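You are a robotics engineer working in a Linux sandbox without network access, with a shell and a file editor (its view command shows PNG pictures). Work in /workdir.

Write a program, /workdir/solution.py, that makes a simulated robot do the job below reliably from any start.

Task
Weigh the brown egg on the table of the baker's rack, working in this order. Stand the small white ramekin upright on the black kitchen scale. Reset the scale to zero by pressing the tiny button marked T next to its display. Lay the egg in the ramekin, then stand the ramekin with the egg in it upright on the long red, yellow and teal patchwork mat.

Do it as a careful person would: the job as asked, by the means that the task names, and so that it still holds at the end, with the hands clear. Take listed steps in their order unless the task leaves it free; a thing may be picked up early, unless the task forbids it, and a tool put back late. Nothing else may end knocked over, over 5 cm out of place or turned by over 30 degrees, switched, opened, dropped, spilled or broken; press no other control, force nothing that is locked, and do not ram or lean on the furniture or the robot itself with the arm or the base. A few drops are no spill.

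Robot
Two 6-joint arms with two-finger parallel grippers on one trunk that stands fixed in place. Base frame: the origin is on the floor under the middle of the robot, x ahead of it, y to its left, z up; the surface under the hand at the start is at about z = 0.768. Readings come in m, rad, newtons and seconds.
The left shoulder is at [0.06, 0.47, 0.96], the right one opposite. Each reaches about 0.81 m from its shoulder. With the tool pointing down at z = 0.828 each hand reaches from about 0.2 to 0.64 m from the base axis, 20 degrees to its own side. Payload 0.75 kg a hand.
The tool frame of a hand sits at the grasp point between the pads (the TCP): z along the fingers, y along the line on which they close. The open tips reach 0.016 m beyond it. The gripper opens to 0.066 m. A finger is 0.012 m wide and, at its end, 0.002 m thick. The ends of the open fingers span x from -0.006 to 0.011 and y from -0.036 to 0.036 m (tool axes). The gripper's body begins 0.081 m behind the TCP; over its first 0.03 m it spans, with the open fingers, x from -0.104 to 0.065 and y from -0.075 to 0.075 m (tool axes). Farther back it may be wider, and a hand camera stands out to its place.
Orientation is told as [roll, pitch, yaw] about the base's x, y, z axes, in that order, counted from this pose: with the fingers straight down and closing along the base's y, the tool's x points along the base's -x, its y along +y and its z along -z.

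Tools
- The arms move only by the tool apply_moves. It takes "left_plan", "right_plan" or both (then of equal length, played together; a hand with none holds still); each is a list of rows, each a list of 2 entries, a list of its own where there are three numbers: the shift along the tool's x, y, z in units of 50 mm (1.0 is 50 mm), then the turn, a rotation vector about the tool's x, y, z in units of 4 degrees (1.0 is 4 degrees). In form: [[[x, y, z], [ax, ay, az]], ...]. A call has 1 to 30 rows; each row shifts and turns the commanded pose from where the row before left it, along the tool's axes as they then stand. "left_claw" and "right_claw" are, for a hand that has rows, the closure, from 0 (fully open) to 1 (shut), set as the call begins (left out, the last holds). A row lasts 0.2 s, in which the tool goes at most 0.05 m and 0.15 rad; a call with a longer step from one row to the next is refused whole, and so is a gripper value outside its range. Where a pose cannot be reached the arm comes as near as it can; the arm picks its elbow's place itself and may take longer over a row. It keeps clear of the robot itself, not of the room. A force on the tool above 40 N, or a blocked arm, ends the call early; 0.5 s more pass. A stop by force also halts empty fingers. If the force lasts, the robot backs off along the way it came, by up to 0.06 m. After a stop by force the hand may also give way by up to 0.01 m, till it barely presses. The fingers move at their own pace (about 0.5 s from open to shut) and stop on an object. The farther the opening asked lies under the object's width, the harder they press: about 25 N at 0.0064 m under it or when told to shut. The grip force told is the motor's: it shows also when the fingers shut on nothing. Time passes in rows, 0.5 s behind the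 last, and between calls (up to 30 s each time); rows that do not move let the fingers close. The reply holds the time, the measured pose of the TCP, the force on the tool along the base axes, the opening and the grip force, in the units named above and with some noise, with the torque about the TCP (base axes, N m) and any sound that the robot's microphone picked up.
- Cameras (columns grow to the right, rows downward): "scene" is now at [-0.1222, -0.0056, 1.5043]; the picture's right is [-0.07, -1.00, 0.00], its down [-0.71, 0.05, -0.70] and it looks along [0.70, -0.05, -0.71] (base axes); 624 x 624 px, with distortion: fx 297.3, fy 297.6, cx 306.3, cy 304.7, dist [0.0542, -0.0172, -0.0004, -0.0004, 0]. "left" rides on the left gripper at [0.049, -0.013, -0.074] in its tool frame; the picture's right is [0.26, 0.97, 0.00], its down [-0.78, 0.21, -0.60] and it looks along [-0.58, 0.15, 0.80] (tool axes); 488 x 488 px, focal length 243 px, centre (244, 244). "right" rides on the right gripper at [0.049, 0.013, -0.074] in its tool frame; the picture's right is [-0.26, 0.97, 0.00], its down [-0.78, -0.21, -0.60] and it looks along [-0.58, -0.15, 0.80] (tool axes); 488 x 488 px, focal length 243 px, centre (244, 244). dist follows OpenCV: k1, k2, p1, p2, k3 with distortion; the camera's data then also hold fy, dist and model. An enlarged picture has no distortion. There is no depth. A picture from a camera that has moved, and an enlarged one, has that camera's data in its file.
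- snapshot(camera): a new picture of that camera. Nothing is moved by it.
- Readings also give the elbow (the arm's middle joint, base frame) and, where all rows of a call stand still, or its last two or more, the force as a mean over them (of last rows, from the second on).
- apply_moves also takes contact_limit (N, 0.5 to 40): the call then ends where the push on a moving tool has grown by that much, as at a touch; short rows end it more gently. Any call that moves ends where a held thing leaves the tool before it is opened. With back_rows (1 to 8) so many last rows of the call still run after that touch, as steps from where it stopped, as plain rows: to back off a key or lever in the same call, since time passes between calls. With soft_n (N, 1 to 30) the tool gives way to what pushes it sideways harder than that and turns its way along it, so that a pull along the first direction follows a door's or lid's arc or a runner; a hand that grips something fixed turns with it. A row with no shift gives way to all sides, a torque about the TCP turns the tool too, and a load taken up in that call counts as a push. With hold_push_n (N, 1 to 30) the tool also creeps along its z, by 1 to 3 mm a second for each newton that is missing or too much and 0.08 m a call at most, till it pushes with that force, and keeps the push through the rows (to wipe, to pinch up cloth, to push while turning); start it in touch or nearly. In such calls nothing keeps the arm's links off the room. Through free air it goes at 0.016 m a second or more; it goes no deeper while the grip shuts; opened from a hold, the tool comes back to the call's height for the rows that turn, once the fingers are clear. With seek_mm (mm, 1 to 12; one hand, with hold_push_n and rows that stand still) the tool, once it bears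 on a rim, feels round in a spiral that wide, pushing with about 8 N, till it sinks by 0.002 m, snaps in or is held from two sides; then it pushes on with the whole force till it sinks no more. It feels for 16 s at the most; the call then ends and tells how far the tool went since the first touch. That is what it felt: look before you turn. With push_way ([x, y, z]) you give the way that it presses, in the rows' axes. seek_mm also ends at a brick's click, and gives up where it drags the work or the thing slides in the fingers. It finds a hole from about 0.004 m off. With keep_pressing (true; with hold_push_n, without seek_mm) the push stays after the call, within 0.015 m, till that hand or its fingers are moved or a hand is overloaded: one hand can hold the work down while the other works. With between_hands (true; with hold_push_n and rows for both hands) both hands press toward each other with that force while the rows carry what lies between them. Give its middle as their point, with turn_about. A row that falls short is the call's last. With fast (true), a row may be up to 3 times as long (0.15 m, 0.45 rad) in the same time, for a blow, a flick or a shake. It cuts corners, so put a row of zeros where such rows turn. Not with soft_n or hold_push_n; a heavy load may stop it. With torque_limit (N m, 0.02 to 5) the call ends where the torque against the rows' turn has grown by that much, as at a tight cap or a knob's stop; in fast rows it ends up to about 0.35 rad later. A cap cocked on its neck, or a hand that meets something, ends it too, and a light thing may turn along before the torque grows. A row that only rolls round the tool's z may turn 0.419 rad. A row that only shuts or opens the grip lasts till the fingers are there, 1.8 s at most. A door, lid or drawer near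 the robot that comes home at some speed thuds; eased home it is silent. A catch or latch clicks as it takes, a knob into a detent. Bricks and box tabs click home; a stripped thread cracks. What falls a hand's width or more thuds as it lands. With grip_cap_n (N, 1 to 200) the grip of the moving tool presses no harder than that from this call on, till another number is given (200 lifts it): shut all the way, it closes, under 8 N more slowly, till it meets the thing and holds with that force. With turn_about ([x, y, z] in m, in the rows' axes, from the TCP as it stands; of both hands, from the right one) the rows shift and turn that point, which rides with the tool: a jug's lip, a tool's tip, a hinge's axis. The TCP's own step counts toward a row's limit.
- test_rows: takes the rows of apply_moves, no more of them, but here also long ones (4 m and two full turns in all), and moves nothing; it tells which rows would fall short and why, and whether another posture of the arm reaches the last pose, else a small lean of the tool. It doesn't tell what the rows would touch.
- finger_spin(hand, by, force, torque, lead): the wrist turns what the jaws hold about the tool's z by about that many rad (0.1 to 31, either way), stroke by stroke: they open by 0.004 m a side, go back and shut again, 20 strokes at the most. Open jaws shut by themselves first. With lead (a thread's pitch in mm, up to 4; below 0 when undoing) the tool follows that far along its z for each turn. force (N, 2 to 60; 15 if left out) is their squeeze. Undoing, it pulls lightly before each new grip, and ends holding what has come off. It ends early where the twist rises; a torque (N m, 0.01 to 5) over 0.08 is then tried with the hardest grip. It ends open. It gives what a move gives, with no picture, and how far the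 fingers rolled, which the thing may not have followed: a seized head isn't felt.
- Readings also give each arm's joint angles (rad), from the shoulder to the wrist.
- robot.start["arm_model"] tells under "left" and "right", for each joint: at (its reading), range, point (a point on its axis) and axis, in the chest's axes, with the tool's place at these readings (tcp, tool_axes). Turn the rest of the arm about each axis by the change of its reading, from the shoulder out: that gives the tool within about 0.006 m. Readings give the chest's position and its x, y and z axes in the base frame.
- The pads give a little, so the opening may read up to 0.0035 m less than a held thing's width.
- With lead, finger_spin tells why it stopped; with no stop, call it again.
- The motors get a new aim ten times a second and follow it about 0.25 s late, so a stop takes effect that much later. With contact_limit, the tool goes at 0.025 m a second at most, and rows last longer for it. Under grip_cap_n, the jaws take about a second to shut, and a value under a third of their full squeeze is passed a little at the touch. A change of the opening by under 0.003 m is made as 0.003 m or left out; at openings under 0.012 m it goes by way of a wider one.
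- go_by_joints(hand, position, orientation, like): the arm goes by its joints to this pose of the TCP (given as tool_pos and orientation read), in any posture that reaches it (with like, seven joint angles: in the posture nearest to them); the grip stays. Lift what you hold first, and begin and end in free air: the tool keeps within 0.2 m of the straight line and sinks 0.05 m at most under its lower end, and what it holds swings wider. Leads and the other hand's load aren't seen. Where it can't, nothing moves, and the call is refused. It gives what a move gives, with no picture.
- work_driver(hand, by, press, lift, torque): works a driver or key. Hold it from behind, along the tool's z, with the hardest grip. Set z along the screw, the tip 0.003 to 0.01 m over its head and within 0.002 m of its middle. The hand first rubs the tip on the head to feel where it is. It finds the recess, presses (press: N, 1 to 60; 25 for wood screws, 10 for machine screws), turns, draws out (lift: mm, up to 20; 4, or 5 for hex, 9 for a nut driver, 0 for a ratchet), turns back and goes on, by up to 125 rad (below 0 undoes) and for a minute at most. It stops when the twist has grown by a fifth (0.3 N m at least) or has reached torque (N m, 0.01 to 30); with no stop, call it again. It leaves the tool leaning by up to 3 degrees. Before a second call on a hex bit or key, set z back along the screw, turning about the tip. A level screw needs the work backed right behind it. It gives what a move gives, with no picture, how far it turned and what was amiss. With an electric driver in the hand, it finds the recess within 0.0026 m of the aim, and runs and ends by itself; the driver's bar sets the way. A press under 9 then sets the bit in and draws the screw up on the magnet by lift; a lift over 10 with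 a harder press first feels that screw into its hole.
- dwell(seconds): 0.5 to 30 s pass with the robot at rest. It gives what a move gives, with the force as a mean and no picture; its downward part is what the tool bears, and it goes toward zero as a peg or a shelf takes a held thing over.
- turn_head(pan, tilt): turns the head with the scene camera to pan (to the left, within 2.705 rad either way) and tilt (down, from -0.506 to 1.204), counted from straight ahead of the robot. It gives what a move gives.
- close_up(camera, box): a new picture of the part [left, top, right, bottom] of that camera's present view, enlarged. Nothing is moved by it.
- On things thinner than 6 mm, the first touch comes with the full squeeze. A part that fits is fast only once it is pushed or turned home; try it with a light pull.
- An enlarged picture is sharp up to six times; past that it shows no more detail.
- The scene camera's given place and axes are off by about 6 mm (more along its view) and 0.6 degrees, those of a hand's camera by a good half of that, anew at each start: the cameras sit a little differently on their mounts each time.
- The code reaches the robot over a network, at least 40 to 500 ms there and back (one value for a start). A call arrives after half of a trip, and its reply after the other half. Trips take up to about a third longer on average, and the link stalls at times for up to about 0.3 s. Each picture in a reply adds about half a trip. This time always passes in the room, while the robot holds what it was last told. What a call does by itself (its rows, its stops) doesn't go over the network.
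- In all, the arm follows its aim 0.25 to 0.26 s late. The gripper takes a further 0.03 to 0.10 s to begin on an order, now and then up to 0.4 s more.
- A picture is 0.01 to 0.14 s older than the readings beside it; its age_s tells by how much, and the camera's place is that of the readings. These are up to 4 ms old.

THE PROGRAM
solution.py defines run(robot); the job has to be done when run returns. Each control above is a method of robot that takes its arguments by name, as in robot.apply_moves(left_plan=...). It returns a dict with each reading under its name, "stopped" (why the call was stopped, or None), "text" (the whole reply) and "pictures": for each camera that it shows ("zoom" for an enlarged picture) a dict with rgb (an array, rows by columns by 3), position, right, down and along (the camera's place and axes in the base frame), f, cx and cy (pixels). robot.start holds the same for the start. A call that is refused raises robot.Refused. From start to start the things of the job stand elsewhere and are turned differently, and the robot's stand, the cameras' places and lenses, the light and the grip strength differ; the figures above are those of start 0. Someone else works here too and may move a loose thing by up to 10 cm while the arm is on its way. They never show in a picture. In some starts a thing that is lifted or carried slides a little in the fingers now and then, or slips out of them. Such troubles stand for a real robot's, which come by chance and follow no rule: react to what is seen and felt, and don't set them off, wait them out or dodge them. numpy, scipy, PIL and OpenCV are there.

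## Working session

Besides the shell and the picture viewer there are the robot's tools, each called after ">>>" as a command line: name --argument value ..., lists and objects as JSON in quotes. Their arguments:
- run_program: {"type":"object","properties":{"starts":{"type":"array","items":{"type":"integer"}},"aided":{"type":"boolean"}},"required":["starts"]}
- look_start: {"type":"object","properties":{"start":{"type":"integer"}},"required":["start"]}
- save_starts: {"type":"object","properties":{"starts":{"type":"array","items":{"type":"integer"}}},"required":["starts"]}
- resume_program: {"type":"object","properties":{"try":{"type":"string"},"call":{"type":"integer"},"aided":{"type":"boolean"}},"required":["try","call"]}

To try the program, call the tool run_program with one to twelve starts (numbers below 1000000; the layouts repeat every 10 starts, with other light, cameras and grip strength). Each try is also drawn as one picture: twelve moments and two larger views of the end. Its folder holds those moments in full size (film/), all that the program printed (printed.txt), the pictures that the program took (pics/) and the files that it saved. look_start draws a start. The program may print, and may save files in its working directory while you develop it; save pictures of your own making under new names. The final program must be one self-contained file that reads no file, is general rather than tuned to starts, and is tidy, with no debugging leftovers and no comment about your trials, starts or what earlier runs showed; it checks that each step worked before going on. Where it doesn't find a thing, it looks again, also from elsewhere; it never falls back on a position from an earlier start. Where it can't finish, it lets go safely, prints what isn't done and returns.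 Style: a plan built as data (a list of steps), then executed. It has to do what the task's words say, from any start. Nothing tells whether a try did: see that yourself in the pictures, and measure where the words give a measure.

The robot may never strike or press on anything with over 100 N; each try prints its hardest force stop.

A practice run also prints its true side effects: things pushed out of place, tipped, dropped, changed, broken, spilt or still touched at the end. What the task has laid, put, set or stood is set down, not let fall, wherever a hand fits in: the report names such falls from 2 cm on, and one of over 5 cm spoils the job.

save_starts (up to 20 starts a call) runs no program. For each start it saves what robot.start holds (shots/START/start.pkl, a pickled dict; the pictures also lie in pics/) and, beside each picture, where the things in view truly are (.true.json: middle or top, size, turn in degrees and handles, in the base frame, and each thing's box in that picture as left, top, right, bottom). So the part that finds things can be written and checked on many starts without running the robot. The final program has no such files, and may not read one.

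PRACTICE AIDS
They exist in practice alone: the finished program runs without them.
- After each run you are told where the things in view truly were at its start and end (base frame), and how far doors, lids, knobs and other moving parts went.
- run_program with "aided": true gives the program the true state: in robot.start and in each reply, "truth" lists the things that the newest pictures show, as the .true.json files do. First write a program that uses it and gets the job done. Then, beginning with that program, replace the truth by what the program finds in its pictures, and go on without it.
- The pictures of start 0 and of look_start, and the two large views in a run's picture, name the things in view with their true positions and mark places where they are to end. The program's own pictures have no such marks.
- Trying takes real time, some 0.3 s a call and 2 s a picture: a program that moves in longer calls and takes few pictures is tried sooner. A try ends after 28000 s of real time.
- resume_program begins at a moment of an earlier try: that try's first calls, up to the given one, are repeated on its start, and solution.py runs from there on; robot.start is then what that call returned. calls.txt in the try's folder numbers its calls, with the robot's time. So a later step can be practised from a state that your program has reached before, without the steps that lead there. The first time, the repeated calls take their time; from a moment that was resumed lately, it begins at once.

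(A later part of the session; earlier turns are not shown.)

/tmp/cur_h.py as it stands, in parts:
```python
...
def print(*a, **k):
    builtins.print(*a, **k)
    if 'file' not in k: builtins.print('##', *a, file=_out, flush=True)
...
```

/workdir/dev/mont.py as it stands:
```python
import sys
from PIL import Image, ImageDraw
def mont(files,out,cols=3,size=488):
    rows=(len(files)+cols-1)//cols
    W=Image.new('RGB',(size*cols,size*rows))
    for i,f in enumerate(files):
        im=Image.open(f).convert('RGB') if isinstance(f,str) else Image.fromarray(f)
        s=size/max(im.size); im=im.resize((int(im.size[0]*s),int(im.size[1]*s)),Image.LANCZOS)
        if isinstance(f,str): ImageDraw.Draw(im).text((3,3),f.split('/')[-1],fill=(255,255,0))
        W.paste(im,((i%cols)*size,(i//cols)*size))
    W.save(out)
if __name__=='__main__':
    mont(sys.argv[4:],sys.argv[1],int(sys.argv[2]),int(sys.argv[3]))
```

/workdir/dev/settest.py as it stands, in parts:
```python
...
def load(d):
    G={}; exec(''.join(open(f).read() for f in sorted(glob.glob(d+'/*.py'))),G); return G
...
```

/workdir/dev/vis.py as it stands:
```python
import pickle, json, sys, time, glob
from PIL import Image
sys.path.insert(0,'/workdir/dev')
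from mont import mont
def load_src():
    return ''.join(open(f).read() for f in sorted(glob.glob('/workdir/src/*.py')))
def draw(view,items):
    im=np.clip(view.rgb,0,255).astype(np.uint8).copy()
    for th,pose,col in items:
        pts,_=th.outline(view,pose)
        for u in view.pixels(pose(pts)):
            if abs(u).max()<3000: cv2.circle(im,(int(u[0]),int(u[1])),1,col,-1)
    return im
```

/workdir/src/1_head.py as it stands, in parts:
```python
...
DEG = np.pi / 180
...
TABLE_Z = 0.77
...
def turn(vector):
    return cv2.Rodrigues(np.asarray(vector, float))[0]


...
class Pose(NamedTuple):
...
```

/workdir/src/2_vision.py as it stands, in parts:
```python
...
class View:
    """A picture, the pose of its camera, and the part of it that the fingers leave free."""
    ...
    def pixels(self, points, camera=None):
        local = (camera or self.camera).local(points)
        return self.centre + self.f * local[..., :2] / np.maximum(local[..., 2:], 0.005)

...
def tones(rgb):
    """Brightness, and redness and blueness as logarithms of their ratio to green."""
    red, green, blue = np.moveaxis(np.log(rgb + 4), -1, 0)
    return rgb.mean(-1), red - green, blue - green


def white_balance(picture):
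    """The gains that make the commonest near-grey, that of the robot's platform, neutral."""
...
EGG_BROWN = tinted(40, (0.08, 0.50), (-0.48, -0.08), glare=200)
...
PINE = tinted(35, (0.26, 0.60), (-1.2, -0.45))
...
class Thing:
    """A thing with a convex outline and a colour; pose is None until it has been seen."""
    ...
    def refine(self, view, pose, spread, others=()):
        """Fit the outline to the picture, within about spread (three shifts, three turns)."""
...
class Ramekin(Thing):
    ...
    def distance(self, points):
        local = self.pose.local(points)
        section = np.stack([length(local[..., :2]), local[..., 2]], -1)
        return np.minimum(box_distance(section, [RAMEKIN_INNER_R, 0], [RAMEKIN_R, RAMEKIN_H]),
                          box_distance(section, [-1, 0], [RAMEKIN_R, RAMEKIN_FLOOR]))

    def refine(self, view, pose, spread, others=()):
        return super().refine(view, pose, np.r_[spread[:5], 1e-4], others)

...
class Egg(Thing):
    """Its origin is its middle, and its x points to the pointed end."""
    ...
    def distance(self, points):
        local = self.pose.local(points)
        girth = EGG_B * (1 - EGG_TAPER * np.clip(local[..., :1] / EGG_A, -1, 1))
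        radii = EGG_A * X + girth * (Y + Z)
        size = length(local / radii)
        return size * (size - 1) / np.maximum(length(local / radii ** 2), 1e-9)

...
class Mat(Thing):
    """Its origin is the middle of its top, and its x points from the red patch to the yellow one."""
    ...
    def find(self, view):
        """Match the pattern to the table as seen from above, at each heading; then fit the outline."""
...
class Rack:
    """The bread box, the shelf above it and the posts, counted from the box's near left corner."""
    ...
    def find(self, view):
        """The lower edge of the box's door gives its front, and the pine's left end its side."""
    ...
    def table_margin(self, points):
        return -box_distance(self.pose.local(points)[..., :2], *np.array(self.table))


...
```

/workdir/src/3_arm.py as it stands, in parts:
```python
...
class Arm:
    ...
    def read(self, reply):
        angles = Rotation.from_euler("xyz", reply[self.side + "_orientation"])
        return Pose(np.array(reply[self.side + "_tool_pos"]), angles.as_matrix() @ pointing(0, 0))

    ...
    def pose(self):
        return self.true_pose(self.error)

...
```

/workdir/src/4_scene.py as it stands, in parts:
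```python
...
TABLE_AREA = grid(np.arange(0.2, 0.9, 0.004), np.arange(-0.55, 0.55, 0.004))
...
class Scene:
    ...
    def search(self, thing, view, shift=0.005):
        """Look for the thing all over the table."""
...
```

>>> run_program --starts '[140,141,142,143,144,145,146,147,148,149]'

```text
start 140: the program ran to its end; ended at 221 s after 115 calls; force stops 0; side effects: none; picture: runs/041_start140/film.png
truly, at the start (base frame, m): ramekin middle [0.506, 0.101, 0.787], turned -1.0 degrees; kitchen scale pan top [0.538, 0.26, 0.788], turned -90.0 degrees; kitchen scale tare button middle [0.434, 0.205, 0.789], slid to -0.0 (shut 0.0, open 0.002); hen egg middle [0.595, 0.117, 0.791], turned -16.0 degrees; quilted table mat middle [0.481, -0.183, 0.773], its own corners [[0.552, -0.424, 0.773], [0.551, 0.052, 0.773], [0.413, 0.058, 0.773], [0.414, -0.419, 0.773]], 100% lying open; bread box door middle [0.614, -0.165, 0.882], turned to -0.0 degrees (shut 0.0, open 92.0); kitchen scale middle [0.52, 0.26, 0.779], turned -90.0 degrees; blue canning jar middle [0.665, -0.2, 1.181], turned 90.0 degrees
truly, at the end (base frame, m): ramekin middle [0.483, -0.028, 0.793], turned -68.0 degrees; kitchen scale pan top [0.538, 0.26, 0.788], turned -90.0 degrees; kitchen scale tare button middle [0.434, 0.205, 0.789], slid to -0.0 (shut 0.0, open 0.002); hen egg middle [0.483, -0.029, 0.806], turned -108.0 degrees; quilted table mat middle [0.481, -0.183, 0.773], its own corners [[0.552, -0.424, 0.773], [0.551, 0.052, 0.773], [0.413, 0.058, 0.773], [0.414, -0.419, 0.773]], 100% lying open; kitchen scale middle [0.52, 0.26, 0.779], turned -90.0 degrees
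truly, parts that move: kitchen scale tare button slides from 0 (shut) to 2 (open) mm: -0 at the start, -0 to 2 on the way, -0 at the end; bread box door turns from 0 (shut) to 92 (open) degrees: -0 at the start, -0 to -0 on the way, -0 at the end; microwave start button slides from 0 (shut) to 2 (open) mm: -0 at the start, -0 to -0 on the way, -0 at the end; microwave stop button slides from 0 (shut) to 2 (open) mm: -0 at the start, -0 to -0 on the way, -0 at the end
Next: stand the ramekin on the scale
Next: reset the scale to zero
Next: lay the egg in the ramekin
Next: stand the ramekin with the egg on the mat
Trouble: the fingers have too little of the rim
Next: stand the ramekin with the egg on the mat
All steps are done.

start 141: the program ran to its end; ended at 327 s after 181 calls; force stops 0; side effects: none; picture: runs/041_start141/film.png
truly, at the start (base frame, m): ramekin middle [0.36, 0.022, 0.787], turned 90.0 degrees; kitchen scale pan top [0.488, 0.16, 0.788], turned -90.0 degrees; kitchen scale tare button middle [0.384, 0.105, 0.789], slid to -0.0 (shut 0.0, open 0.002); hen egg middle [0.486, -0.009, 0.791], turned -14.0 degrees; quilted table mat middle [0.431, -0.282, 0.773], its own corners [[0.503, -0.524, 0.773], [0.501, -0.047, 0.773], [0.363, -0.042, 0.773], [0.364, -0.519, 0.773]], 100% lying open; kitchen scale middle [0.47, 0.16, 0.779], turned -90.0 degrees; bread box door middle [0.564, -0.265, 0.882], turned to -0.0 degrees (shut 0.0, open 92.0); blue canning jar middle [0.615, -0.3, 1.181], turned 90.0 degrees; mug middle [0.752, -0.145, 1.172], turned 165.0 degrees; bread box middle [0.689, -0.265, 0.884], turned -90.0 degrees
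truly, at the end (base frame, m): ramekin middle [0.433, -0.111, 0.793], turned 18.0 degrees; kitchen scale pan top [0.488, 0.16, 0.788], turned -90.0 degrees; kitchen scale tare button middle [0.384, 0.105, 0.789], slid to -0.0 (shut 0.0, open 0.002); hen egg middle [0.434, -0.111, 0.806], turned -122.0 degrees; quilted table mat middle [0.432, -0.282, 0.773], its own corners [[0.503, -0.524, 0.773], [0.503, -0.048, 0.773], [0.365, -0.042, 0.773], [0.364, -0.519, 0.773]], 100% lying open; kitchen scale middle [0.47, 0.16, 0.779], turned -90.0 degrees; bread box door middle [0.564, -0.265, 0.882], turned to -0.0 degrees (shut 0.0, open 92.0); microwave stop button middle [0.501, 0.611, 1.068], slid to -0.0 (shut 0.0, open 0.002); microwave start button middle [0.539, 0.583, 1.068], slid to -0.0 (shut 0.0, open 0.002); microwave timer dial middle [0.512, 0.586, 1.15], turned to 0.0 degrees (shut 0.0, open 270.0); blue canning jar middle [0.615, -0.3, 1.181], turned 90.0 degrees; microwave door middle [0.333, 0.747, 1.152], turned to 0.0 degrees (shut 0.0, open 100.0); air fryer timer dial middle [0.378, 0.732, 0.815], turned to 0.0 degrees (shut 0.0, open 240.0)
truly, parts that move: kitchen scale tare button slides from 0 (shut) to 2 (open) mm: -0 at the start, -0 to 2 on the way, -0 at the end; bread box door turns from 0 (shut) to 92 (open) degrees: -0 at the start, -0 to -0 on the way, -0 at the end; microwave stop button slides from 0 (shut) to 2 (open) mm: -0 at the start, -0 to -0 on the way, -0 at the end; microwave start button slides from 0 (shut) to 2 (open) mm: -0 at the start, -0 to -0 on the way, -0 at the end; microwave timer dial turns from 0 (shut) to 270 (open) degrees: 0 at the start, 0 to 0 on the way, 0 at the end; microwave door turns from 0 (shut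) to 100 (open) degrees: 0 at the start, 0 to 0 on the way, 0 at the end; air fryer timer dial turns from 0 (shut) to 240 (open) degrees: 0 at the start, 0 to 0 on the way, 0 at the end
Next: stand the ramekin on the scale
Next: reset the scale to zero
Next: lay the egg in the ramekin
Next: stand the ramekin with the egg on the mat
Trouble: the fingers have too little of the rim
Next: stand the ramekin with the egg on the mat
Trouble: the fingers have too little of the rim
Next: stand the ramekin with the egg on the mat
Trouble: the fingers have too little of the rim
Next: stand the ramekin with the egg on the mat
Trouble: the ramekin isn't in the fingers
Next: stand the ramekin with the egg on the mat
All steps are done.

start 142: the program ran to its end; ended at 217 s after 99 calls; force stops 0; side effects: none; picture: runs/041_start142/film.png
truly, at the start (base frame, m): ramekin middle [0.357, 0.011, 0.787], turned -163.0 degrees; kitchen scale pan top [0.488, 0.16, 0.788], turned -90.0 degrees; kitchen scale tare button middle [0.384, 0.105, 0.789], slid to -0.0 (shut 0.0, open 0.002); hen egg middle [0.494, 0.013, 0.791], turned -23.0 degrees; quilted table mat middle [0.431, -0.283, 0.773], its own corners [[0.502, -0.524, 0.773], [0.501, -0.048, 0.773], [0.363, -0.042, 0.773], [0.364, -0.519, 0.773]], 100% lying open; kitchen scale middle [0.47, 0.16, 0.779], turned -90.0 degrees; bread box door middle [0.564, -0.265, 0.882], turned to -0.0 degrees (shut 0.0, open 92.0); blue canning jar middle [0.615, -0.3, 1.181], turned 90.0 degrees; mug middle [0.752, -0.145, 1.172], turned 165.0 degrees; bread box middle [0.689, -0.265, 0.884], turned -90.0 degrees
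truly, at the end (base frame, m): ramekin middle [0.441, -0.126, 0.793], turned 128.0 degrees; kitchen scale pan top [0.488, 0.16, 0.788], turned -90.0 degrees; hen egg middle [0.442, -0.127, 0.806], turned -112.0 degrees; quilted table mat middle [0.431, -0.283, 0.773], its own corners [[0.502, -0.524, 0.773], [0.501, -0.048, 0.773], [0.363, -0.042, 0.773], [0.364, -0.519, 0.773]], 100% lying open; kitchen scale middle [0.47, 0.16, 0.779], turned -90.0 degrees; bread box door middle [0.564, -0.265, 0.882], turned to -0.0 degrees (shut 0.0, open 92.0); microwave stop button middle [0.501, 0.611, 1.068], slid to -0.0 (shut 0.0, open 0.002); microwave start button middle [0.539, 0.583, 1.068], slid to -0.0 (shut 0.0, open 0.002); microwave timer dial middle [0.513, 0.586, 1.15], turned to 0.0 degrees (shut 0.0, open 270.0); blue canning jar middle [0.615, -0.3, 1.181], turned 90.0 degrees; microwave door middle [0.334, 0.747, 1.152], turned to 0.0 degrees (shut 0.0, open 100.0); air fryer timer dial middle [0.378, 0.732, 0.815], turned to 0.0 degrees (shut 0.0, open 240.0)
truly, parts that move: kitchen scale tare button slides from 0 (shut) to 2 (open) mm: -0 at the start, -0 to 2 on the way, -0 at the end; bread box door turns from 0 (shut) to 92 (open) degrees: -0 at the start, -0 to -0 on the way, -0 at the end; microwave stop button slides from 0 (shut) to 2 (open) mm: -0 at the start, -0 to -0 on the way, -0 at the end; microwave start button slides from 0 (shut) to 2 (open) mm: -0 at the start, -0 to -0 on the way, -0 at the end; microwave timer dial turns from 0 (shut) to 270 (open) degrees: 0 at the start, 0 to 0 on the way, 0 at the end; microwave door turns from 0 (shut) to 100 (open) degrees: 0 at the start, 0 to 0 on the way, 0 at the end; air fryer timer dial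 turns from 0 (shut) to 240 (open) degrees: 0 at the start, 0 to 0 on the way, 0 at the end
Next: stand the ramekin on the scale
Next: reset the scale to zero
Next: lay the egg in the ramekin
Next: stand the ramekin with the egg on the mat
All steps are done.

start 143: the program ran to its end; ended at 185 s after 91 calls; force stops 0; side effects: none; picture: runs/041_start143/film.png
truly, at the start (base frame, m): ramekin middle [0.408, 0.065, 0.787], turned 20.0 degrees; kitchen scale pan top [0.488, 0.21, 0.788], turned -90.0 degrees; kitchen scale tare button middle [0.384, 0.155, 0.789], slid to -0.0 (shut 0.0, open 0.002); hen egg middle [0.568, 0.052, 0.791], turned -59.0 degrees; quilted table mat middle [0.431, -0.233, 0.773], its own corners [[0.502, -0.474, 0.773], [0.501, 0.002, 0.773], [0.363, 0.008, 0.773], [0.364, -0.469, 0.773]], 100% lying open; kitchen scale middle [0.47, 0.21, 0.779], turned -90.0 degrees; bread box door middle [0.564, -0.215, 0.882], turned to -0.0 degrees (shut 0.0, open 92.0); blue canning jar middle [0.615, -0.25, 1.181], turned 90.0 degrees; bread box middle [0.689, -0.215, 0.884], turned -90.0 degrees; mug middle [0.752, 0.235, 1.172], turned -165.0 degrees; mug middle [0.751, 0.07, 1.172], turned 180.0 degrees
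truly, at the end (base frame, m): ramekin middle [0.425, -0.071, 0.793], turned 27.0 degrees; kitchen scale pan top [0.488, 0.21, 0.788], turned -90.0 degrees; kitchen scale tare button middle [0.384, 0.155, 0.789], slid to -0.0 (shut 0.0, open 0.002); hen egg middle [0.426, -0.072, 0.806], turned -23.0 degrees; quilted table mat middle [0.431, -0.233, 0.773], its own corners [[0.502, -0.474, 0.773], [0.501, 0.002, 0.773], [0.363, 0.008, 0.773], [0.364, -0.469, 0.773]], 100% lying open; kitchen scale middle [0.47, 0.21, 0.779], turned -90.0 degrees; bread box door middle [0.564, -0.215, 0.882], turned to -0.0 degrees (shut 0.0, open 92.0); microwave stop button middle [0.501, 0.661, 1.068], slid to -0.0 (shut 0.0, open 0.002); microwave start button middle [0.539, 0.633, 1.068], slid to -0.0 (shut 0.0, open 0.002); blue canning jar middle [0.615, -0.25, 1.181], turned 90.0 degrees; microwave timer dial middle [0.513, 0.636, 1.15], turned to 0.0 degrees (shut 0.0, open 270.0)
truly, parts that move: kitchen scale tare button slides from 0 (shut) to 2 (open) mm: -0 at the start, -0 to 2 on the way, -0 at the end; bread box door turns from 0 (shut) to 92 (open) degrees: -0 at the start, -0 to -0 on the way, -0 at the end; microwave start button slides from 0 (shut) to 2 (open) mm: -0 at the start, -0 to -0 on the way, -0 at the end; microwave stop button slides from 0 (shut) to 2 (open) mm: -0 at the start, -0 to -0 on the way, -0 at the end; microwave timer dial turns from 0 (shut) to 270 (open) degrees: 0 at the start, 0 to 0 on the way, 0 at the end
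Next: stand the ramekin on the scale
Next: reset the scale to zero
Next: lay the egg in the ramekin
Next: stand the ramekin with the egg on the mat
All steps are done.

start 144: the program ran to its end; ended at 183 s after 96 calls; force stops 0; side effects: none; picture: runs/041_start144/film.png
truly, at the start (base frame, m): ramekin middle [0.471, 0.06, 0.787], turned 23.0 degrees; kitchen scale pan top [0.538, 0.21, 0.788], turned -90.0 degrees; kitchen scale tare button middle [0.434, 0.155, 0.789], slid to -0.0 (shut 0.0, open 0.002); hen egg middle [0.601, 0.046, 0.791], turned -169.0 degrees; quilted table mat middle [0.481, -0.232, 0.773], its own corners [[0.553, -0.474, 0.773], [0.551, 0.003, 0.773], [0.413, 0.008, 0.773], [0.414, -0.469, 0.773]], 100% lying open; bread box door middle [0.614, -0.215, 0.882], turned to -0.0 degrees (shut 0.0, open 92.0); kitchen scale middle [0.52, 0.21, 0.779], turned -90.0 degrees; blue canning jar middle [0.665, -0.25, 1.181], turned 90.0 degrees
truly, at the end (base frame, m): ramekin middle [0.478, -0.06, 0.793], turned -44.0 degrees; kitchen scale pan top [0.538, 0.21, 0.788], turned -90.0 degrees; kitchen scale tare button middle [0.434, 0.155, 0.789], slid to -0.0 (shut 0.0, open 0.002); hen egg middle [0.481, -0.058, 0.809], turned 94.0 degrees; quilted table mat middle [0.481, -0.232, 0.773], its own corners [[0.553, -0.474, 0.773], [0.551, 0.003, 0.773], [0.413, 0.008, 0.773], [0.414, -0.469, 0.773]], 100% lying open; kitchen scale middle [0.52, 0.21, 0.779], turned -90.0 degrees; bread box door middle [0.614, -0.215, 0.882], turned to -0.0 degrees (shut 0.0, open 92.0)
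truly, parts that move: kitchen scale tare button slides from 0 (shut) to 2 (open) mm: -0 at the start, -0 to 2 on the way, -0 at the end; bread box door turns from 0 (shut) to 92 (open) degrees: -0 at the start, -0 to -0 on the way, -0 at the end
Next: stand the ramekin on the scale
Next: reset the scale to zero
Next: lay the egg in the ramekin
Next: stand the ramekin with the egg on the mat
All steps are done.

start 145: the program ran to its end; ended at 192 s after 98 calls; force stops 0; side effects: none; picture: runs/041_start145/film.png
truly, at the start (base frame, m): ramekin middle [0.358, 0.011, 0.787], turned -65.0 degrees; kitchen scale pan top [0.438, 0.16, 0.788], turned -90.0 degrees; kitchen scale tare button middle [0.334, 0.105, 0.789], slid to -0.0 (shut 0.0, open 0.002); hen egg middle [0.6, 0.011, 0.791], turned -33.0 degrees; quilted table mat middle [0.381, -0.282, 0.773], its own corners [[0.453, -0.524, 0.773], [0.451, -0.047, 0.773], [0.313, -0.042, 0.773], [0.314, -0.519, 0.773]], 100% lying open; bread box door middle [0.514, -0.265, 0.882], turned to -0.0 degrees (shut 0.0, open 92.0); blue canning jar middle [0.565, -0.3, 1.181], turned 90.0 degrees; kitchen scale middle [0.42, 0.16, 0.779], turned -90.0 degrees; bread box middle [0.639, -0.265, 0.884], turned -90.0 degrees; mug middle [0.702, -0.145, 1.172], turned 165.0 degrees; mug middle [0.701, 0.02, 1.172], turned -180.0 degrees
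truly, at the end (base frame, m): ramekin middle [0.372, -0.112, 0.793], turned -32.0 degrees; kitchen scale pan top [0.438, 0.16, 0.788], turned -90.0 degrees; kitchen scale tare button middle [0.334, 0.105, 0.789], slid to -0.0 (shut 0.0, open 0.002); hen egg middle [0.373, -0.113, 0.806], turned -35.0 degrees; quilted table mat middle [0.381, -0.282, 0.773], its own corners [[0.453, -0.524, 0.773], [0.451, -0.047, 0.773], [0.313, -0.042, 0.773], [0.314, -0.519, 0.773]], 100% lying open; kitchen scale middle [0.42, 0.16, 0.779], turned -90.0 degrees; bread box door middle [0.514, -0.265, 0.882], turned to -0.0 degrees (shut 0.0, open 92.0); microwave stop button middle [0.451, 0.611, 1.068], slid to -0.0 (shut 0.0, open 0.002); microwave start button middle [0.489, 0.583, 1.068], slid to -0.0 (shut 0.0, open 0.002); blue canning jar middle [0.565, -0.3, 1.181], turned 90.0 degrees; microwave timer dial middle [0.462, 0.586, 1.15], turned to 0.0 degrees (shut 0.0, open 270.0)
truly, parts that move: kitchen scale tare button slides from 0 (shut) to 2 (open) mm: -0 at the start, -0 to 2 on the way, -0 at the end; bread box door turns from 0 (shut) to 92 (open) degrees: -0 at the start, -0 to -0 on the way, -0 at the end; microwave stop button slides from 0 (shut) to 2 (open) mm: -0 at the start, -0 to -0 on the way, -0 at the end; microwave start button slides from 0 (shut) to 2 (open) mm: -0 at the start, -0 to -0 on the way, -0 at the end; microwave timer dial turns from 0 (shut) to 270 (open) degrees: 0 at the start, 0 to 0 on the way, 0 at the end; air fryer timer dial turns from 0 (shut) to 240 (open) degrees: 0 at the start, 0 to 0 on the way, 0 at the end; microwave door turns from 0 (shut) to 100 (open) degrees: 0 at the start, 0 to 0 on the way, 0 at the end
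Next: stand the ramekin on the scale
Next: reset the scale to zero
Next: lay the egg in the ramekin
Next: stand the ramekin with the egg on the mat
All steps are done.

start 146: the program ran to its end; ended at 209 s after 108 calls; force stops 0; side effects: none; picture: runs/041_start146/film.png
truly, at the start (base frame, m): ramekin middle [0.38, 0.01, 0.787], turned 90.0 degrees; kitchen scale pan top [0.488, 0.16, 0.788], turned -90.0 degrees; kitchen scale tare button middle [0.384, 0.105, 0.789], slid to -0.0 (shut 0.0, open 0.002); hen egg middle [0.653, 0.009, 0.791], turned -153.0 degrees; quilted table mat middle [0.431, -0.282, 0.773], its own corners [[0.503, -0.524, 0.773], [0.501, -0.047, 0.773], [0.363, -0.042, 0.773], [0.364, -0.519, 0.773]], 100% lying open; bread box door middle [0.564, -0.265, 0.882], turned to -0.0 degrees (shut 0.0, open 92.0); kitchen scale middle [0.47, 0.16, 0.779], turned -90.0 degrees; blue canning jar middle [0.615, -0.3, 1.181], turned 90.0 degrees; bread box middle [0.689, -0.265, 0.884], turned -90.0 degrees; mug middle [0.752, -0.145, 1.172], turned 165.0 degrees; mug middle [0.752, 0.185, 1.172], turned -165.0 degrees; microwave start button middle [0.539, 0.583, 1.068], slid to -0.0 (shut 0.0, open 0.002); mug middle [0.754, -0.31, 1.172], turned 150.0 degrees
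truly, at the end (base frame, m): ramekin middle [0.432, -0.113, 0.793], turned 60.0 degrees; kitchen scale pan top [0.488, 0.16, 0.788], turned -90.0 degrees; kitchen scale tare button middle [0.384, 0.105, 0.789], slid to -0.0 (shut 0.0, open 0.002); hen egg middle [0.436, -0.112, 0.808], turned 81.0 degrees; quilted table mat middle [0.431, -0.282, 0.773], its own corners [[0.503, -0.524, 0.773], [0.501, -0.047, 0.773], [0.363, -0.042, 0.773], [0.364, -0.519, 0.773]], 100% lying open; kitchen scale middle [0.47, 0.16, 0.779], turned -90.0 degrees; bread box door middle [0.564, -0.265, 0.882], turned to -0.0 degrees (shut 0.0, open 92.0); microwave stop button middle [0.501, 0.611, 1.068], slid to -0.0 (shut 0.0, open 0.002); microwave start button middle [0.539, 0.583, 1.068], slid to -0.0 (shut 0.0, open 0.002); microwave timer dial middle [0.512, 0.586, 1.15], turned to 0.0 degrees (shut 0.0, open 270.0); blue canning jar middle [0.615, -0.3, 1.181], turned 90.0 degrees
truly, parts that move: kitchen scale tare button slides from 0 (shut) to 2 (open) mm: -0 at the start, -0 to 2 on the way, -0 at the end; bread box door turns from 0 (shut) to 92 (open) degrees: -0 at the start, -0 to -0 on the way, -0 at the end; microwave start button slides from 0 (shut) to 2 (open) mm: -0 at the start, -0 to -0 on the way, -0 at the end; microwave stop button slides from 0 (shut) to 2 (open) mm: -0 at the start, -0 to -0 on the way, -0 at the end; microwave timer dial turns from 0 (shut) to 270 (open) degrees: 0 at the start, 0 to 0 on the way, 0 at the end
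Next: stand the ramekin on the scale
Next: reset the scale to zero
Next: lay the egg in the ramekin
Next: stand the ramekin with the egg on the mat
All steps are done.

start 147: the program ran to its end; ended at 208 s after 96 calls; force stops 0; side effects: none; picture: runs/041_start147/film.png
truly, at the start (base frame, m): ramekin middle [0.363, 0.118, 0.787], turned -2.0 degrees; kitchen scale pan top [0.488, 0.26, 0.788], turned -90.0 degrees; kitchen scale tare button middle [0.384, 0.205, 0.789], slid to -0.0 (shut 0.0, open 0.002); hen egg middle [0.463, 0.119, 0.791], turned -36.0 degrees; quilted table mat middle [0.431, -0.182, 0.773], its own corners [[0.503, -0.424, 0.773], [0.501, 0.053, 0.773], [0.363, 0.058, 0.773], [0.364, -0.419, 0.773]], 100% lying open; kitchen scale middle [0.47, 0.26, 0.779], turned -90.0 degrees; bread box door middle [0.564, -0.165, 0.882], turned to -0.0 degrees (shut 0.0, open 92.0); blue canning jar middle [0.615, -0.2, 1.181], turned 90.0 degrees; mug middle [0.752, 0.285, 1.172], turned -165.0 degrees
truly, at the end (base frame, m): ramekin middle [0.43, -0.01, 0.793], turned 24.0 degrees; kitchen scale pan top [0.488, 0.26, 0.788], turned -90.0 degrees; kitchen scale tare button middle [0.384, 0.205, 0.789], slid to -0.0 (shut 0.0, open 0.002); hen egg middle [0.432, -0.011, 0.808], turned -71.0 degrees; quilted table mat middle [0.431, -0.182, 0.773], its own corners [[0.503, -0.424, 0.773], [0.501, 0.053, 0.773], [0.363, 0.058, 0.773], [0.364, -0.419, 0.773]], 100% lying open; kitchen scale middle [0.47, 0.26, 0.779], turned -90.0 degrees; bread box door middle [0.564, -0.165, 0.882], turned to -0.0 degrees (shut 0.0, open 92.0)
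truly, parts that move: kitchen scale tare button slides from 0 (shut) to 2 (open) mm: -0 at the start, -0 to 2 on the way, -0 at the end; bread box door turns from 0 (shut) to 92 (open) degrees: -0 at the start, -0 to -0 on the way, -0 at the end
Next: stand the ramekin on the scale
Next: reset the scale to zero
Next: lay the egg in the ramekin
Next: stand the ramekin with the egg on the mat
All steps are done.

start 148: the program ran to its end; ended at 193 s after 130 calls; force stops 0; side effects: none; picture: runs/041_start148/film.png
truly, at the start (base frame, m): ramekin middle [0.461, 0.071, 0.787], turned 180.0 degrees; kitchen scale pan top [0.538, 0.21, 0.788], turned -90.0 degrees; kitchen scale tare button middle [0.434, 0.155, 0.789], slid to -0.0 (shut 0.0, open 0.002); hen egg middle [0.622, 0.076, 0.791], turned 8.0 degrees; quilted table mat middle [0.481, -0.233, 0.773], its own corners [[0.552, -0.474, 0.773], [0.551, 0.002, 0.773], [0.413, 0.008, 0.773], [0.414, -0.469, 0.773]], 100% lying open; bread box door middle [0.614, -0.215, 0.882], turned to -0.0 degrees (shut 0.0, open 92.0); kitchen scale middle [0.52, 0.21, 0.779], turned -90.0 degrees; blue canning jar middle [0.665, -0.25, 1.181], turned 90.0 degrees
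truly, at the end (base frame, m): ramekin middle [0.538, 0.21, 0.805], turned -151.0 degrees; kitchen scale pan top [0.538, 0.21, 0.788], turned -90.0 degrees; kitchen scale tare button middle [0.434, 0.155, 0.789], slid to -0.0 (shut 0.0, open 0.002); hen egg middle [0.622, 0.076, 0.791], turned 8.0 degrees; quilted table mat middle [0.481, -0.233, 0.773], its own corners [[0.552, -0.474, 0.773], [0.551, 0.002, 0.773], [0.413, 0.008, 0.773], [0.414, -0.469, 0.773]], 100% lying open; kitchen scale middle [0.52, 0.21, 0.779], turned -90.0 degrees; bread box door middle [0.614, -0.215, 0.882], turned to -0.0 degrees (shut 0.0, open 92.0)
truly, parts that move: kitchen scale tare button slides from 0 (shut) to 2 (open) mm: -0 at the start, -0 to 2 on the way, -0 at the end; bread box door turns from 0 (shut) to 92 (open) degrees: -0 at the start, -0 to -0 on the way, -0 at the end; microwave stop button slides from 0 (shut) to 2 (open) mm: -0 at the start, -0 to -0 on the way, -0 at the end
Next: stand the ramekin on the scale
Next: reset the scale to zero
Next: lay the egg in the ramekin
Trouble: there is no way to get at the egg
Next: lay the egg in the ramekin
Trouble: there is no way to get at the egg
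Next: lay the egg in the ramekin
Trouble: there is no way to get at the egg
Next: lay the egg in the ramekin
Trouble: there is no way to get at the egg
Next: lay the egg in the ramekin
Trouble: there is no way to get at the egg
Next: lay the egg in the ramekin
Trouble: there is no way to get at the egg
Next: lay the egg in the ramekin
Trouble: there is no way to get at the egg
Next: lay the egg in the ramekin
Trouble: there is no way to get at the egg
Next: lay the egg in the ramekin
Trouble: there is no way to get at the egg
Next: lay the egg in the ramekin
Trouble: there is no way to get at the egg
Next: lay the egg in the ramekin
Trouble: there is no way to get at the egg
Not done: lay the egg in the ramekin; stand the ramekin with the egg on the mat

start 149: the program ran to its end; ended at 209 s after 109 calls; force stops 0; side effects: none; picture: runs/041_start149/film.png
truly, at the start (base frame, m): ramekin middle [0.413, 0.073, 0.787], turned 7.0 degrees; kitchen scale pan top [0.538, 0.21, 0.788], turned -90.0 degrees; kitchen scale tare button middle [0.434, 0.155, 0.789], slid to -0.0 (shut 0.0, open 0.002); hen egg middle [0.69, 0.09, 0.791], turned -98.0 degrees; quilted table mat middle [0.481, -0.233, 0.773], its own corners [[0.552, -0.474, 0.773], [0.551, 0.002, 0.773], [0.413, 0.008, 0.773], [0.414, -0.469, 0.773]], 100% lying open; kitchen scale middle [0.52, 0.21, 0.779], turned -90.0 degrees; bread box door middle [0.614, -0.215, 0.882], turned to -0.0 degrees (shut 0.0, open 92.0); blue canning jar middle [0.665, -0.25, 1.181], turned 90.0 degrees
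truly, at the end (base frame, m): ramekin middle [0.478, -0.06, 0.793], turned 46.0 degrees; kitchen scale pan top [0.538, 0.21, 0.788], turned -90.0 degrees; kitchen scale tare button middle [0.434, 0.155, 0.789], slid to -0.0 (shut 0.0, open 0.002); hen egg middle [0.477, -0.06, 0.808], turned 158.0 degrees; quilted table mat middle [0.481, -0.233, 0.773], its own corners [[0.552, -0.474, 0.773], [0.551, 0.002, 0.773], [0.413, 0.008, 0.773], [0.414, -0.469, 0.773]], 100% lying open; kitchen scale middle [0.52, 0.21, 0.779], turned -90.0 degrees; bread box door middle [0.614, -0.215, 0.882], turned to -0.0 degrees (shut 0.0, open 92.0)
truly, parts that move: kitchen scale tare button slides from 0 (shut) to 2 (open) mm: -0 at the start, -0 to 2 on the way, -0 at the end; bread box door turns from 0 (shut) to 92 (open) degrees: -0 at the start, -0 to -0 on the way, -0 at the end; microwave start button slides from 0 (shut) to 2 (open) mm: -0 at the start, -0 to -0 on the way, -0 at the end; microwave stop button slides from 0 (shut) to 2 (open) mm: -0 at the start, -0 to -0 on the way, -0 at the end
Next: stand the ramekin on the scale
Next: reset the scale to zero
Next: lay the egg in the ramekin
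Next: stand the ramekin with the egg on the mat
All steps are done.
```

```bash
cd /workdir; cp solution.py dev/clean_041.py; d=runs/041_start148; ls $d; sed -n 36,62p $d/calls.txt | tr '\n' ';'; echo; ls $d/pics | grep png | tr '\n' ' '; echo; cat $d/pics/$(ls $d/pics | grep json | tail -1) | head -c 700; echo; cat dev/plancheck.py | head -40
```

```text
calls.txt
film
film.png
pics
printed.txt
solution.py
36 65.3 s snapshot;37 67.4 s apply_moves;38 69.7 s apply_moves;39 71.7 s apply_moves;40 74.2 s apply_moves;41 80.0 s apply_moves;42 80.2 s close_up;43 80.8 s close_up;44 83.1 s close_up;45 89.8 s apply_moves;46 90.0 s snapshot;47 92.4 s apply_moves;48 92.6 s snapshot;49 94.0 s apply_moves;50 96.3 s apply_moves;51 98.0 s apply_moves;52 101.2 s apply_moves;53 103.5 s apply_moves;54 108.9 s apply_moves;55 109.1 s close_up;56 109.7 s close_up;57 111.5 s close_up;58 113.0 s close_up;59 115.0 s go_by_joints;60 115.2 s close_up;61 115.9 s close_up;62 117.6 s close_up;
000_left.png 000_right.png 000_scene.png 005_zoom.png 009_scene.png 010_zoom.png 011_zoom.png 012_zoom.png 013_zoom.png 014_zoom.png 017_scene.png 018_zoom.png 019_zoom.png 020_zoom.png 021_zoom.png 023_zoom.png 025_scene.png 026_zoom.png 027_zoom.png 028_zoom.png 031_left.png 033_left.png 040_left.png 042_zoom.png 043_left.png 052_zoom.png 053_zoom.png 054_zoom.png 057_left.png 059_left.png 068_zoom.png 070_zoom.png 071_zoom.png 072_zoom.png 075_zoom.png 076_zoom.png 077_zoom.png 078_zoom.png 081_zoom.png 082_zoom.png 083_zoom.png 084_zoom.png 085_zoom.png 088_scene.png 089_zoom.png 090_zoom.png 091_zoom.png 092_zoom.png 093_zoom.png 096_scene.png 097_zoom.png 098_zoom.png 099_zoom.png 100_zoom.png 101_zoom.png 103_zoom.png 104_zoom.png 105_zoom.png 107_zoom.png 109_zoom.png 110_zoom.png 111_zoom.png 112_zoom.png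 115_zoom.png 116_zoom.png 117_zoom.png 118_zoom.png 120_zoom.png 121_zoom.png 122_zoom.png 123_zoom.png 126_zoom.png 127_zoom.png 128_zoom.png 129_zoom.png 131_zoom.png 132_zoom.png 133_zoom.png 134_zoom.png 137_zoom.png 138_zoom.png 139_zoom.png 140_zoom.png 142_zoom.png 143_zoom.png 144_zoom.png 145_zoom.png 146_zoom.png 149_zoom.png 150_zoom.png 151_zoom.png 152_zoom.png 153_zoom.png 
{"position": [-0.1286, -0.0244, 1.4996], "right": [-0.2971, -0.9548, 0.0], "down": [-0.7165, 0.223, -0.661], "along": [0.6311, -0.1964, -0.7504], "f": 1527.8, "cx": 1021.9, "cy": 82.4, "age_s": 0.047}
exec(open('/workdir/dev/vis.py').read()); exec(load_src())
np.set_printoptions(suppress=True,linewidth=200,precision=2)
_ch=cheapest
def cheapest(o,w):
    o=list(o); global last; last=min(c for c,_ in o); return _ch(o,w)
def d(job,p): return f"c{last:.0f} az{heading(np.cross(p.R[:,1],Z))/DEG:.0f} t{np.arcsin(p.R[:,2]@np.cross(p.R[:,1],Z))/DEG:.0f}"
def goto(job,g,berth=None):
    global low; low=min([low]+[job.arm.joints_for(p)[4] for p in job.scene.route(g,0.011 if job.scene.held else 0.02)]); job.arm.reading=g; job.scene.carry_along()
def hold(job,t,g): job.arm.reading=g; job.scene.held=t; job.scene.grip=g.inverse()@t.pose; job.arm.reading=g.shifted(.014*Z); job.scene.carry_along()
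def drop(job,g): job.arm.reading=g; job.scene.release(); job.arm.reading=g.shifted(.03*Z)
SEED,MOVE=int(sys.argv[1]),float(sys.argv[2]); rng=np.random.default_rng(SEED)
for s in [int(a) for a in sys.argv[3:]]:
    class R: start=pickle.load(open(f'/workdir/shots/{s}/start.pkl','rb'))
    T={t['name']:t for t in json.load(open(f'/workdir/shots/{s}/pics/000_scene.true.json'))['things']}
    job=Job(R); sc=job.scene; c=np.array(T['kitchen scale']['centre']); off=flat(c-[.52,.26,0])
    sc.scale.pose=Pose(c+[-.0865,0,.009]); sc.mat.pose=Pose(np.array([.481,-.183,.775])+off,turn(np.pi/2*Z)); sc.rack.pose=Pose(np.array([.586,.045,.77])+off)
    for _ in range(1000):
        a=rng.uniform(0,7,2); r=MOVE*rng.uniform(.4,1,2)
        pr=np.array(T['ramekin']['centre'])-.017*Z+r[0]*turn(a[0]*Z)@X; pe=np.array(T['hen egg']['centre'])+r[1]*turn(a[1]*Z)@X
        if not MOVE or all(sc.scale.margin(p)<-m and sc.mat.margin(p)+RAMEKIN_R<-m and sc.rack.distance(p+.02*Z)>m+.01 and sc.rack.table_margin(p)>m for p,m in((pr,.04),(pe,.03))) and length(pr-pe)>.08: break
    sc.ramekin.pose=Pose(pr); sc.egg.pose=Pose(pe,turn((T['hen egg']['yaw']*DEG+(rng.normal()*.3 if MOVE else 0))*Z))
    out=[f'{s} R{pr[:2]} E{pe[:2]} y{sc.egg.pose.yaw/DEG:.0f} d{length(flat(pe-job.arm.shoulder)):.2f}']; job.arm.reading=PARKING['left']; job.arm.reply=dict(job.arm.reply)
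    low=9
    try:
        g=cheapest(job.rim_grasps(job.places_on(sc.scale),.018),'ram'); out+=['ram',d(job,g)]; goto(job,sc.standoff(g)); hold(job,sc.ramekin,g)
        g=cheapest(job.placings(sc.grip,job.places_on(sc.scale),[]),'pan'); goto(job,g.shifted(.014*Z)); drop(job,g); goto(job,PARKING['left'])
        for _ in range(3):
            g=cheapest(job.egg_grasps(),'egg'); skew=wrap(heading(np.cross(g.R[:,1],Z))-sc.egg.pose.yaw,np.pi)/DEG; out+=['| egg',d(job,g),f'sk{skew:.0f}']
            goto(job,sc.standoff(g)); hold(job,sc.egg,g)
            if abs(skew)<25: break
            g=cheapest(job.egg_berths(),'berth'); out+=['berth',d(job,g)]; goto(job,g.shifted(.012*Z)); drop(job,g)
        g=cheapest(job.egg_releases(sc.grip),'rel'); out+=['| rel',d(job,g)]; g=job.egg_over_ramekin(g.R); goto(job,g.shifted(.032*Z)); drop(job,g); goto(job,PARKING['left'])
        g=cheapest(job.rim_grasps(job.places_on(sc.mat),.011),'ram2'); out+=['| ram2',d(job,g)]; goto(job,sc.standoff(g)); hold(job,sc.ramekin,g)
        g=cheapest(job.placings(sc.grip,job.places_on(sc.mat),[]),'mat'); out+=['mat',d(job,g)]; goto(job,g.shifted(.014*Z)); drop(job,g); goto(job,PARKING['left'])
    except Trouble as e: out+=['FAIL',str(e),f'{last:.0f}']
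    print(*out,f'pitch {low:.2f}',flush=True)
```

```bash
cd /workdir; cat > t.py <<'E'
exec(open('/workdir/dev/vis.py').read()); exec(load_src())
np.set_printoptions(suppress=True,linewidth=200,precision=3)
d='runs/041_start148/pics/'
def pic(n):
    p=json.load(open(d+n+'.json')); p['rgb']=np.array(Image.open(d+n+'.png').convert('RGB')); return p
g=white_balance(pic('000_scene')); print('gains',g)
ims=[]
for f in sorted(glob.glob(d+'*zoom.json')):
    n=f.split('/')[-1][:-5]; p=pic(n)
    if 400<p['f']<650 and n!='005_zoom' or n=='010_zoom':
        v=View(p,g); s=Rack().find(v); m=Mat().find(v)
        print(n,round(p['f']),'rack',s and (s.pose.p,round(s.pose.yaw/DEG)),'mat',m and (m.pose.p,round(m.pose.yaw/DEG)))
        if n in('010_zoom','068_zoom'):
            im=np.clip(v.rgb,0,255).astype(np.uint8); ims.append(im); k=im.copy(); k[PINE(v.rgb)]=(255,0,255); ims.append(k)
mont(ims,'m0.png',2,600)
E
python3 t.py
```

```text
gains [0.959 1.    0.998]
010_zoom 463 rack (array([ 0.583, -0.005,  0.77 ]), 0) mat (array([ 0.477, -0.22 ,  0.775]), 90)
018_zoom 464 rack (array([ 0.58 , -0.005,  0.77 ]), -1) mat (array([ 0.474, -0.221,  0.775]), 90)
026_zoom 464 rack (array([ 0.585, -0.004,  0.77 ]), -1) mat (array([ 0.479, -0.22 ,  0.775]), 90)
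052_zoom 464 rack (array([ 0.588, -0.004,  0.77 ]), -2) mat (array([ 0.479, -0.22 ,  0.775]), 90)
068_zoom 464 rack (array([ 0.586, -0.004,  0.77 ]), -1) mat (array([ 0.479, -0.22 ,  0.775]), 90)
075_zoom 464 rack (array([ 0.588, -0.004,  0.77 ]), -2) mat (array([ 0.479, -0.22 ,  0.775]), 90)
081_zoom 464 rack (array([ 0.586, -0.004,  0.77 ]), -1) mat (array([ 0.479, -0.22 ,  0.775]), 90)
089_zoom 464 rack (array([ 0.579, -0.005,  0.77 ]), -1) mat (array([ 0.474, -0.221,  0.775]), 90)
097_zoom 464 rack (array([ 0.585, -0.004,  0.77 ]), -1) mat (array([ 0.479, -0.22 ,  0.775]), 90)
103_zoom 464 rack (array([ 0.587, -0.004,  0.77 ]), -2) mat (array([ 0.479, -0.22 ,  0.775]), 90)
109_zoom 464 rack (array([ 0.583, -0.004,  0.77 ]), 0) mat (array([ 0.479, -0.22 ,  0.775]), 90)
115_zoom 464 rack (array([ 0.584, -0.004,  0.77 ]), 0) mat (array([ 0.479, -0.22 ,  0.775]), 90)
120_zoom 464 rack (array([ 0.586, -0.004,  0.77 ]), -1) mat (array([ 0.479, -0.22 ,  0.775]), 90)
126_zoom 464 rack (array([ 0.586, -0.004,  0.77 ]), -1) mat (array([ 0.479, -0.22 ,  0.775]), 90)
131_zoom 464 rack (array([ 0.583, -0.004,  0.77 ]), 0) mat (array([ 0.479, -0.22 ,  0.775]), 90)
137_zoom 464 rack (array([ 0.584, -0.004,  0.77 ]), 0) mat (array([ 0.479, -0.22 ,  0.775]), 90)
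142_zoom 464 rack (array([ 0.588, -0.004,  0.77 ]), -2) mat (array([ 0.479, -0.22 ,  0.775]), 90)
149_zoom 464 rack (array([ 0.585, -0.004,  0.77 ]), -1) mat (array([ 0.479, -0.22 ,  0.775]), 90)
```

View /workdir/m0.png

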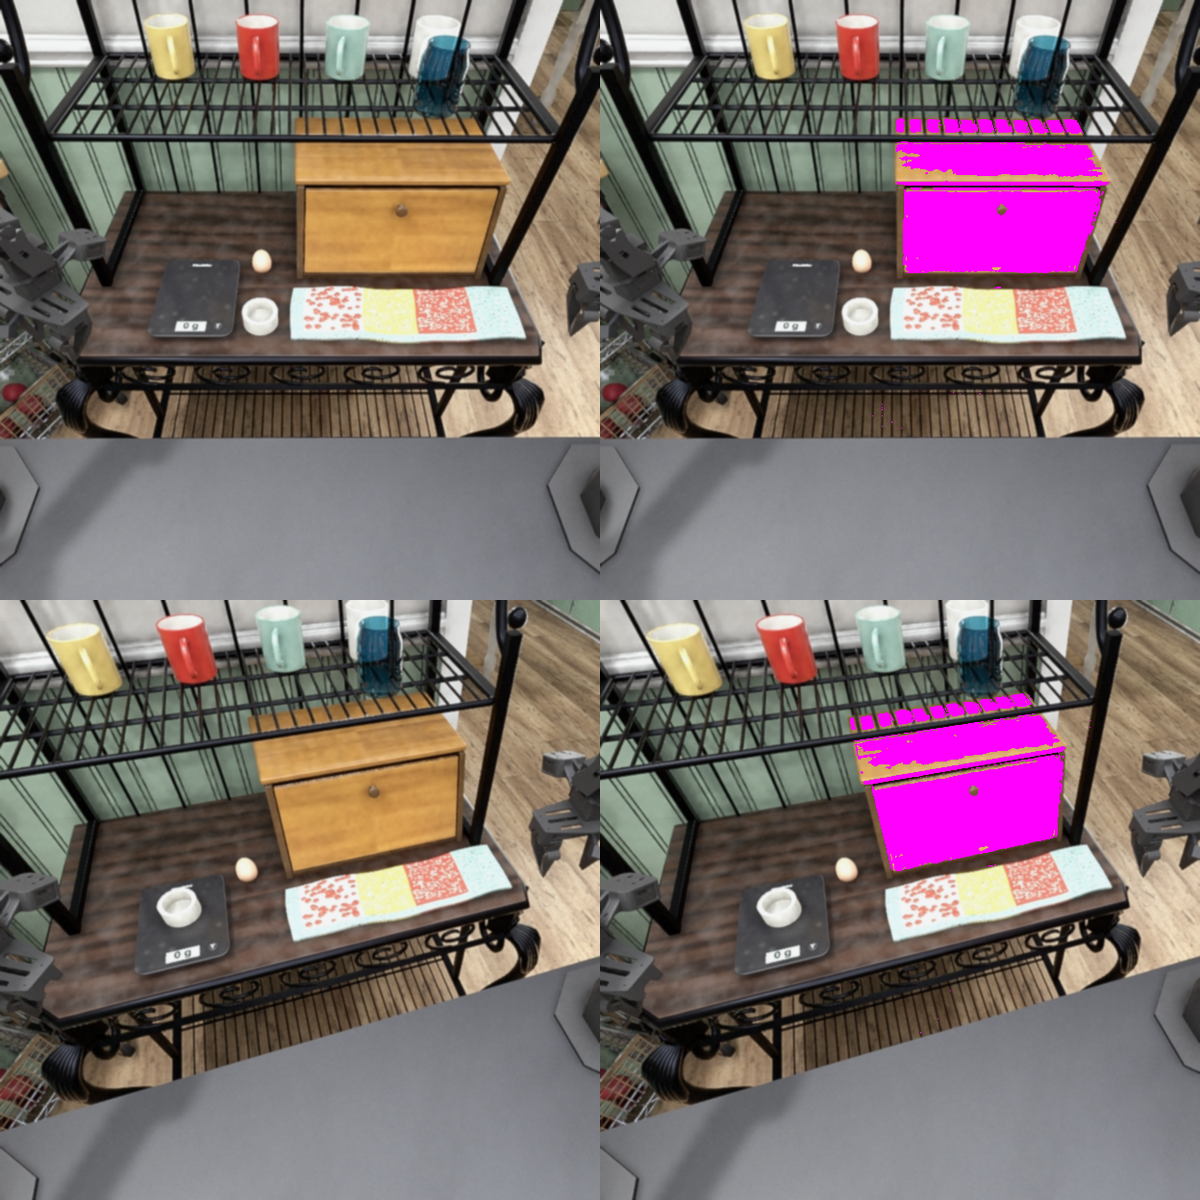

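```bash
cd /workdir; cat > t.py <<'E'
exec(open('/workdir/dev/vis.py').read()); exec(load_src())
np.set_printoptions(suppress=True,linewidth=200,precision=3)
d='runs/041_start148/pics/'
def pic(n):
    p=json.load(open(d+n+'.json')); p['rgb']=np.array(Image.open(d+n+'.png').convert('RGB')); return p
g=white_balance(pic('000_scene'))
rack=Rack(); rack.pose=rack.find(View(pic('010_zoom'),g)).pose
P=np.c_[TABLE_AREA,np.full(len(TABLE_AREA),TABLE_Z+.02)]
area=TABLE_AREA[(rack.distance(P)>0)&(rack.table_margin(P)>-.02)]
ims=[]
for n in '011 013 014 019 021 023 027 028 053 070'.split():
    n+='_zoom'; p=pic(n); v=View(p,g); e=Egg()
    s=Thing.search(e,v,area)
    t=e.refine(v,Pose(np.array([.622,.085,.791]),turn(8*DEG*Z)),[.02,.02,.015,.001,.001,1.])
    print(n,round(p['f']),'found',s and (s.pose.p,round(s.support,2)),'| at truth',t.pose.p,round(t.support,2),round(t.visible,2))
    if n in('011_zoom','019_zoom','027_zoom','028_zoom'):
        ims.append(draw(v,[(e,s.pose,(0,255,0))] if s else []))
v=View(pic('011_zoom'),g); u=v.pixels(np.array([.622,.085,.791])).astype(int)
crop=v.rgb[u[1]-35:u[1]+35,u[0]-35:u[0]+35]; im=np.clip(crop,0,255).astype(np.uint8); k=im.copy(); k[EGG_BROWN(crop)]=(255,0,255); ims+=[im,k]
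for dy in range(-20,25,6): c=crop[35+dy,35]; print(dy,c.round(),np.round(tones(c),2))
mont(ims,'m0.png',3,480)
E
python3 t.py
```

```text
011_zoom 786 found (array([ 0.51 , -0.223,  0.779]), np.float64(0.65)) | at truth [0.579 0.083 0.828] 0.92 1.0
013_zoom 790 found (array([ 0.476, -0.154,  0.799]), np.float64(0.68)) | at truth [0.579 0.083 0.829] 0.92 1.0
014_zoom 786 found None | at truth [0.579 0.083 0.829] 0.92 1.0
019_zoom 790 found (array([ 0.446, -0.179,  0.778]), np.float64(0.61)) | at truth [0.577 0.083 0.827] 0.91 1.0
021_zoom 791 found (array([ 0.516, -0.167,  0.773]), np.float64(0.61)) | at truth [0.578 0.083 0.826] 0.92 1.0
023_zoom 787 found None | at truth [0.577 0.083 0.827] 0.92 1.0
027_zoom 786 found (array([ 0.449, -0.216,  0.773]), np.float64(0.73)) | at truth [0.58  0.082 0.831] 0.91 1.0
028_zoom 1520 found (array([0.581, 0.082, 0.829]), np.float64(0.75)) | at truth [0.581 0.082 0.829] 0.75 1.0
053_zoom 786 found (array([ 0.45 , -0.216,  0.772]), np.float64(0.72)) | at truth [0.58  0.082 0.83 ] 0.91 1.0
070_zoom 786 found (array([ 0.449, -0.216,  0.773]), np.float64(0.74)) | at truth [0.58  0.082 0.83 ] 0.91 1.0
-20 [85. 72. 63.] [73.47  0.16 -0.12]
-14 [244. 233. 207.] [227.87   0.05  -0.12]
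-8 [244. 244. 229.] [239.29  -0.    -0.06]
-2 [244. 244. 236.] [241.44  -0.    -0.03]
4 [244. 244. 241.] [243.29  -0.    -0.01]
10 [244. 242. 218.] [234.89   0.01  -0.1 ]
16 [243. 208. 178.] [209.34   0.15  -0.15]
22 [141. 107.  87.] [111.94   0.26  -0.2 ]
```

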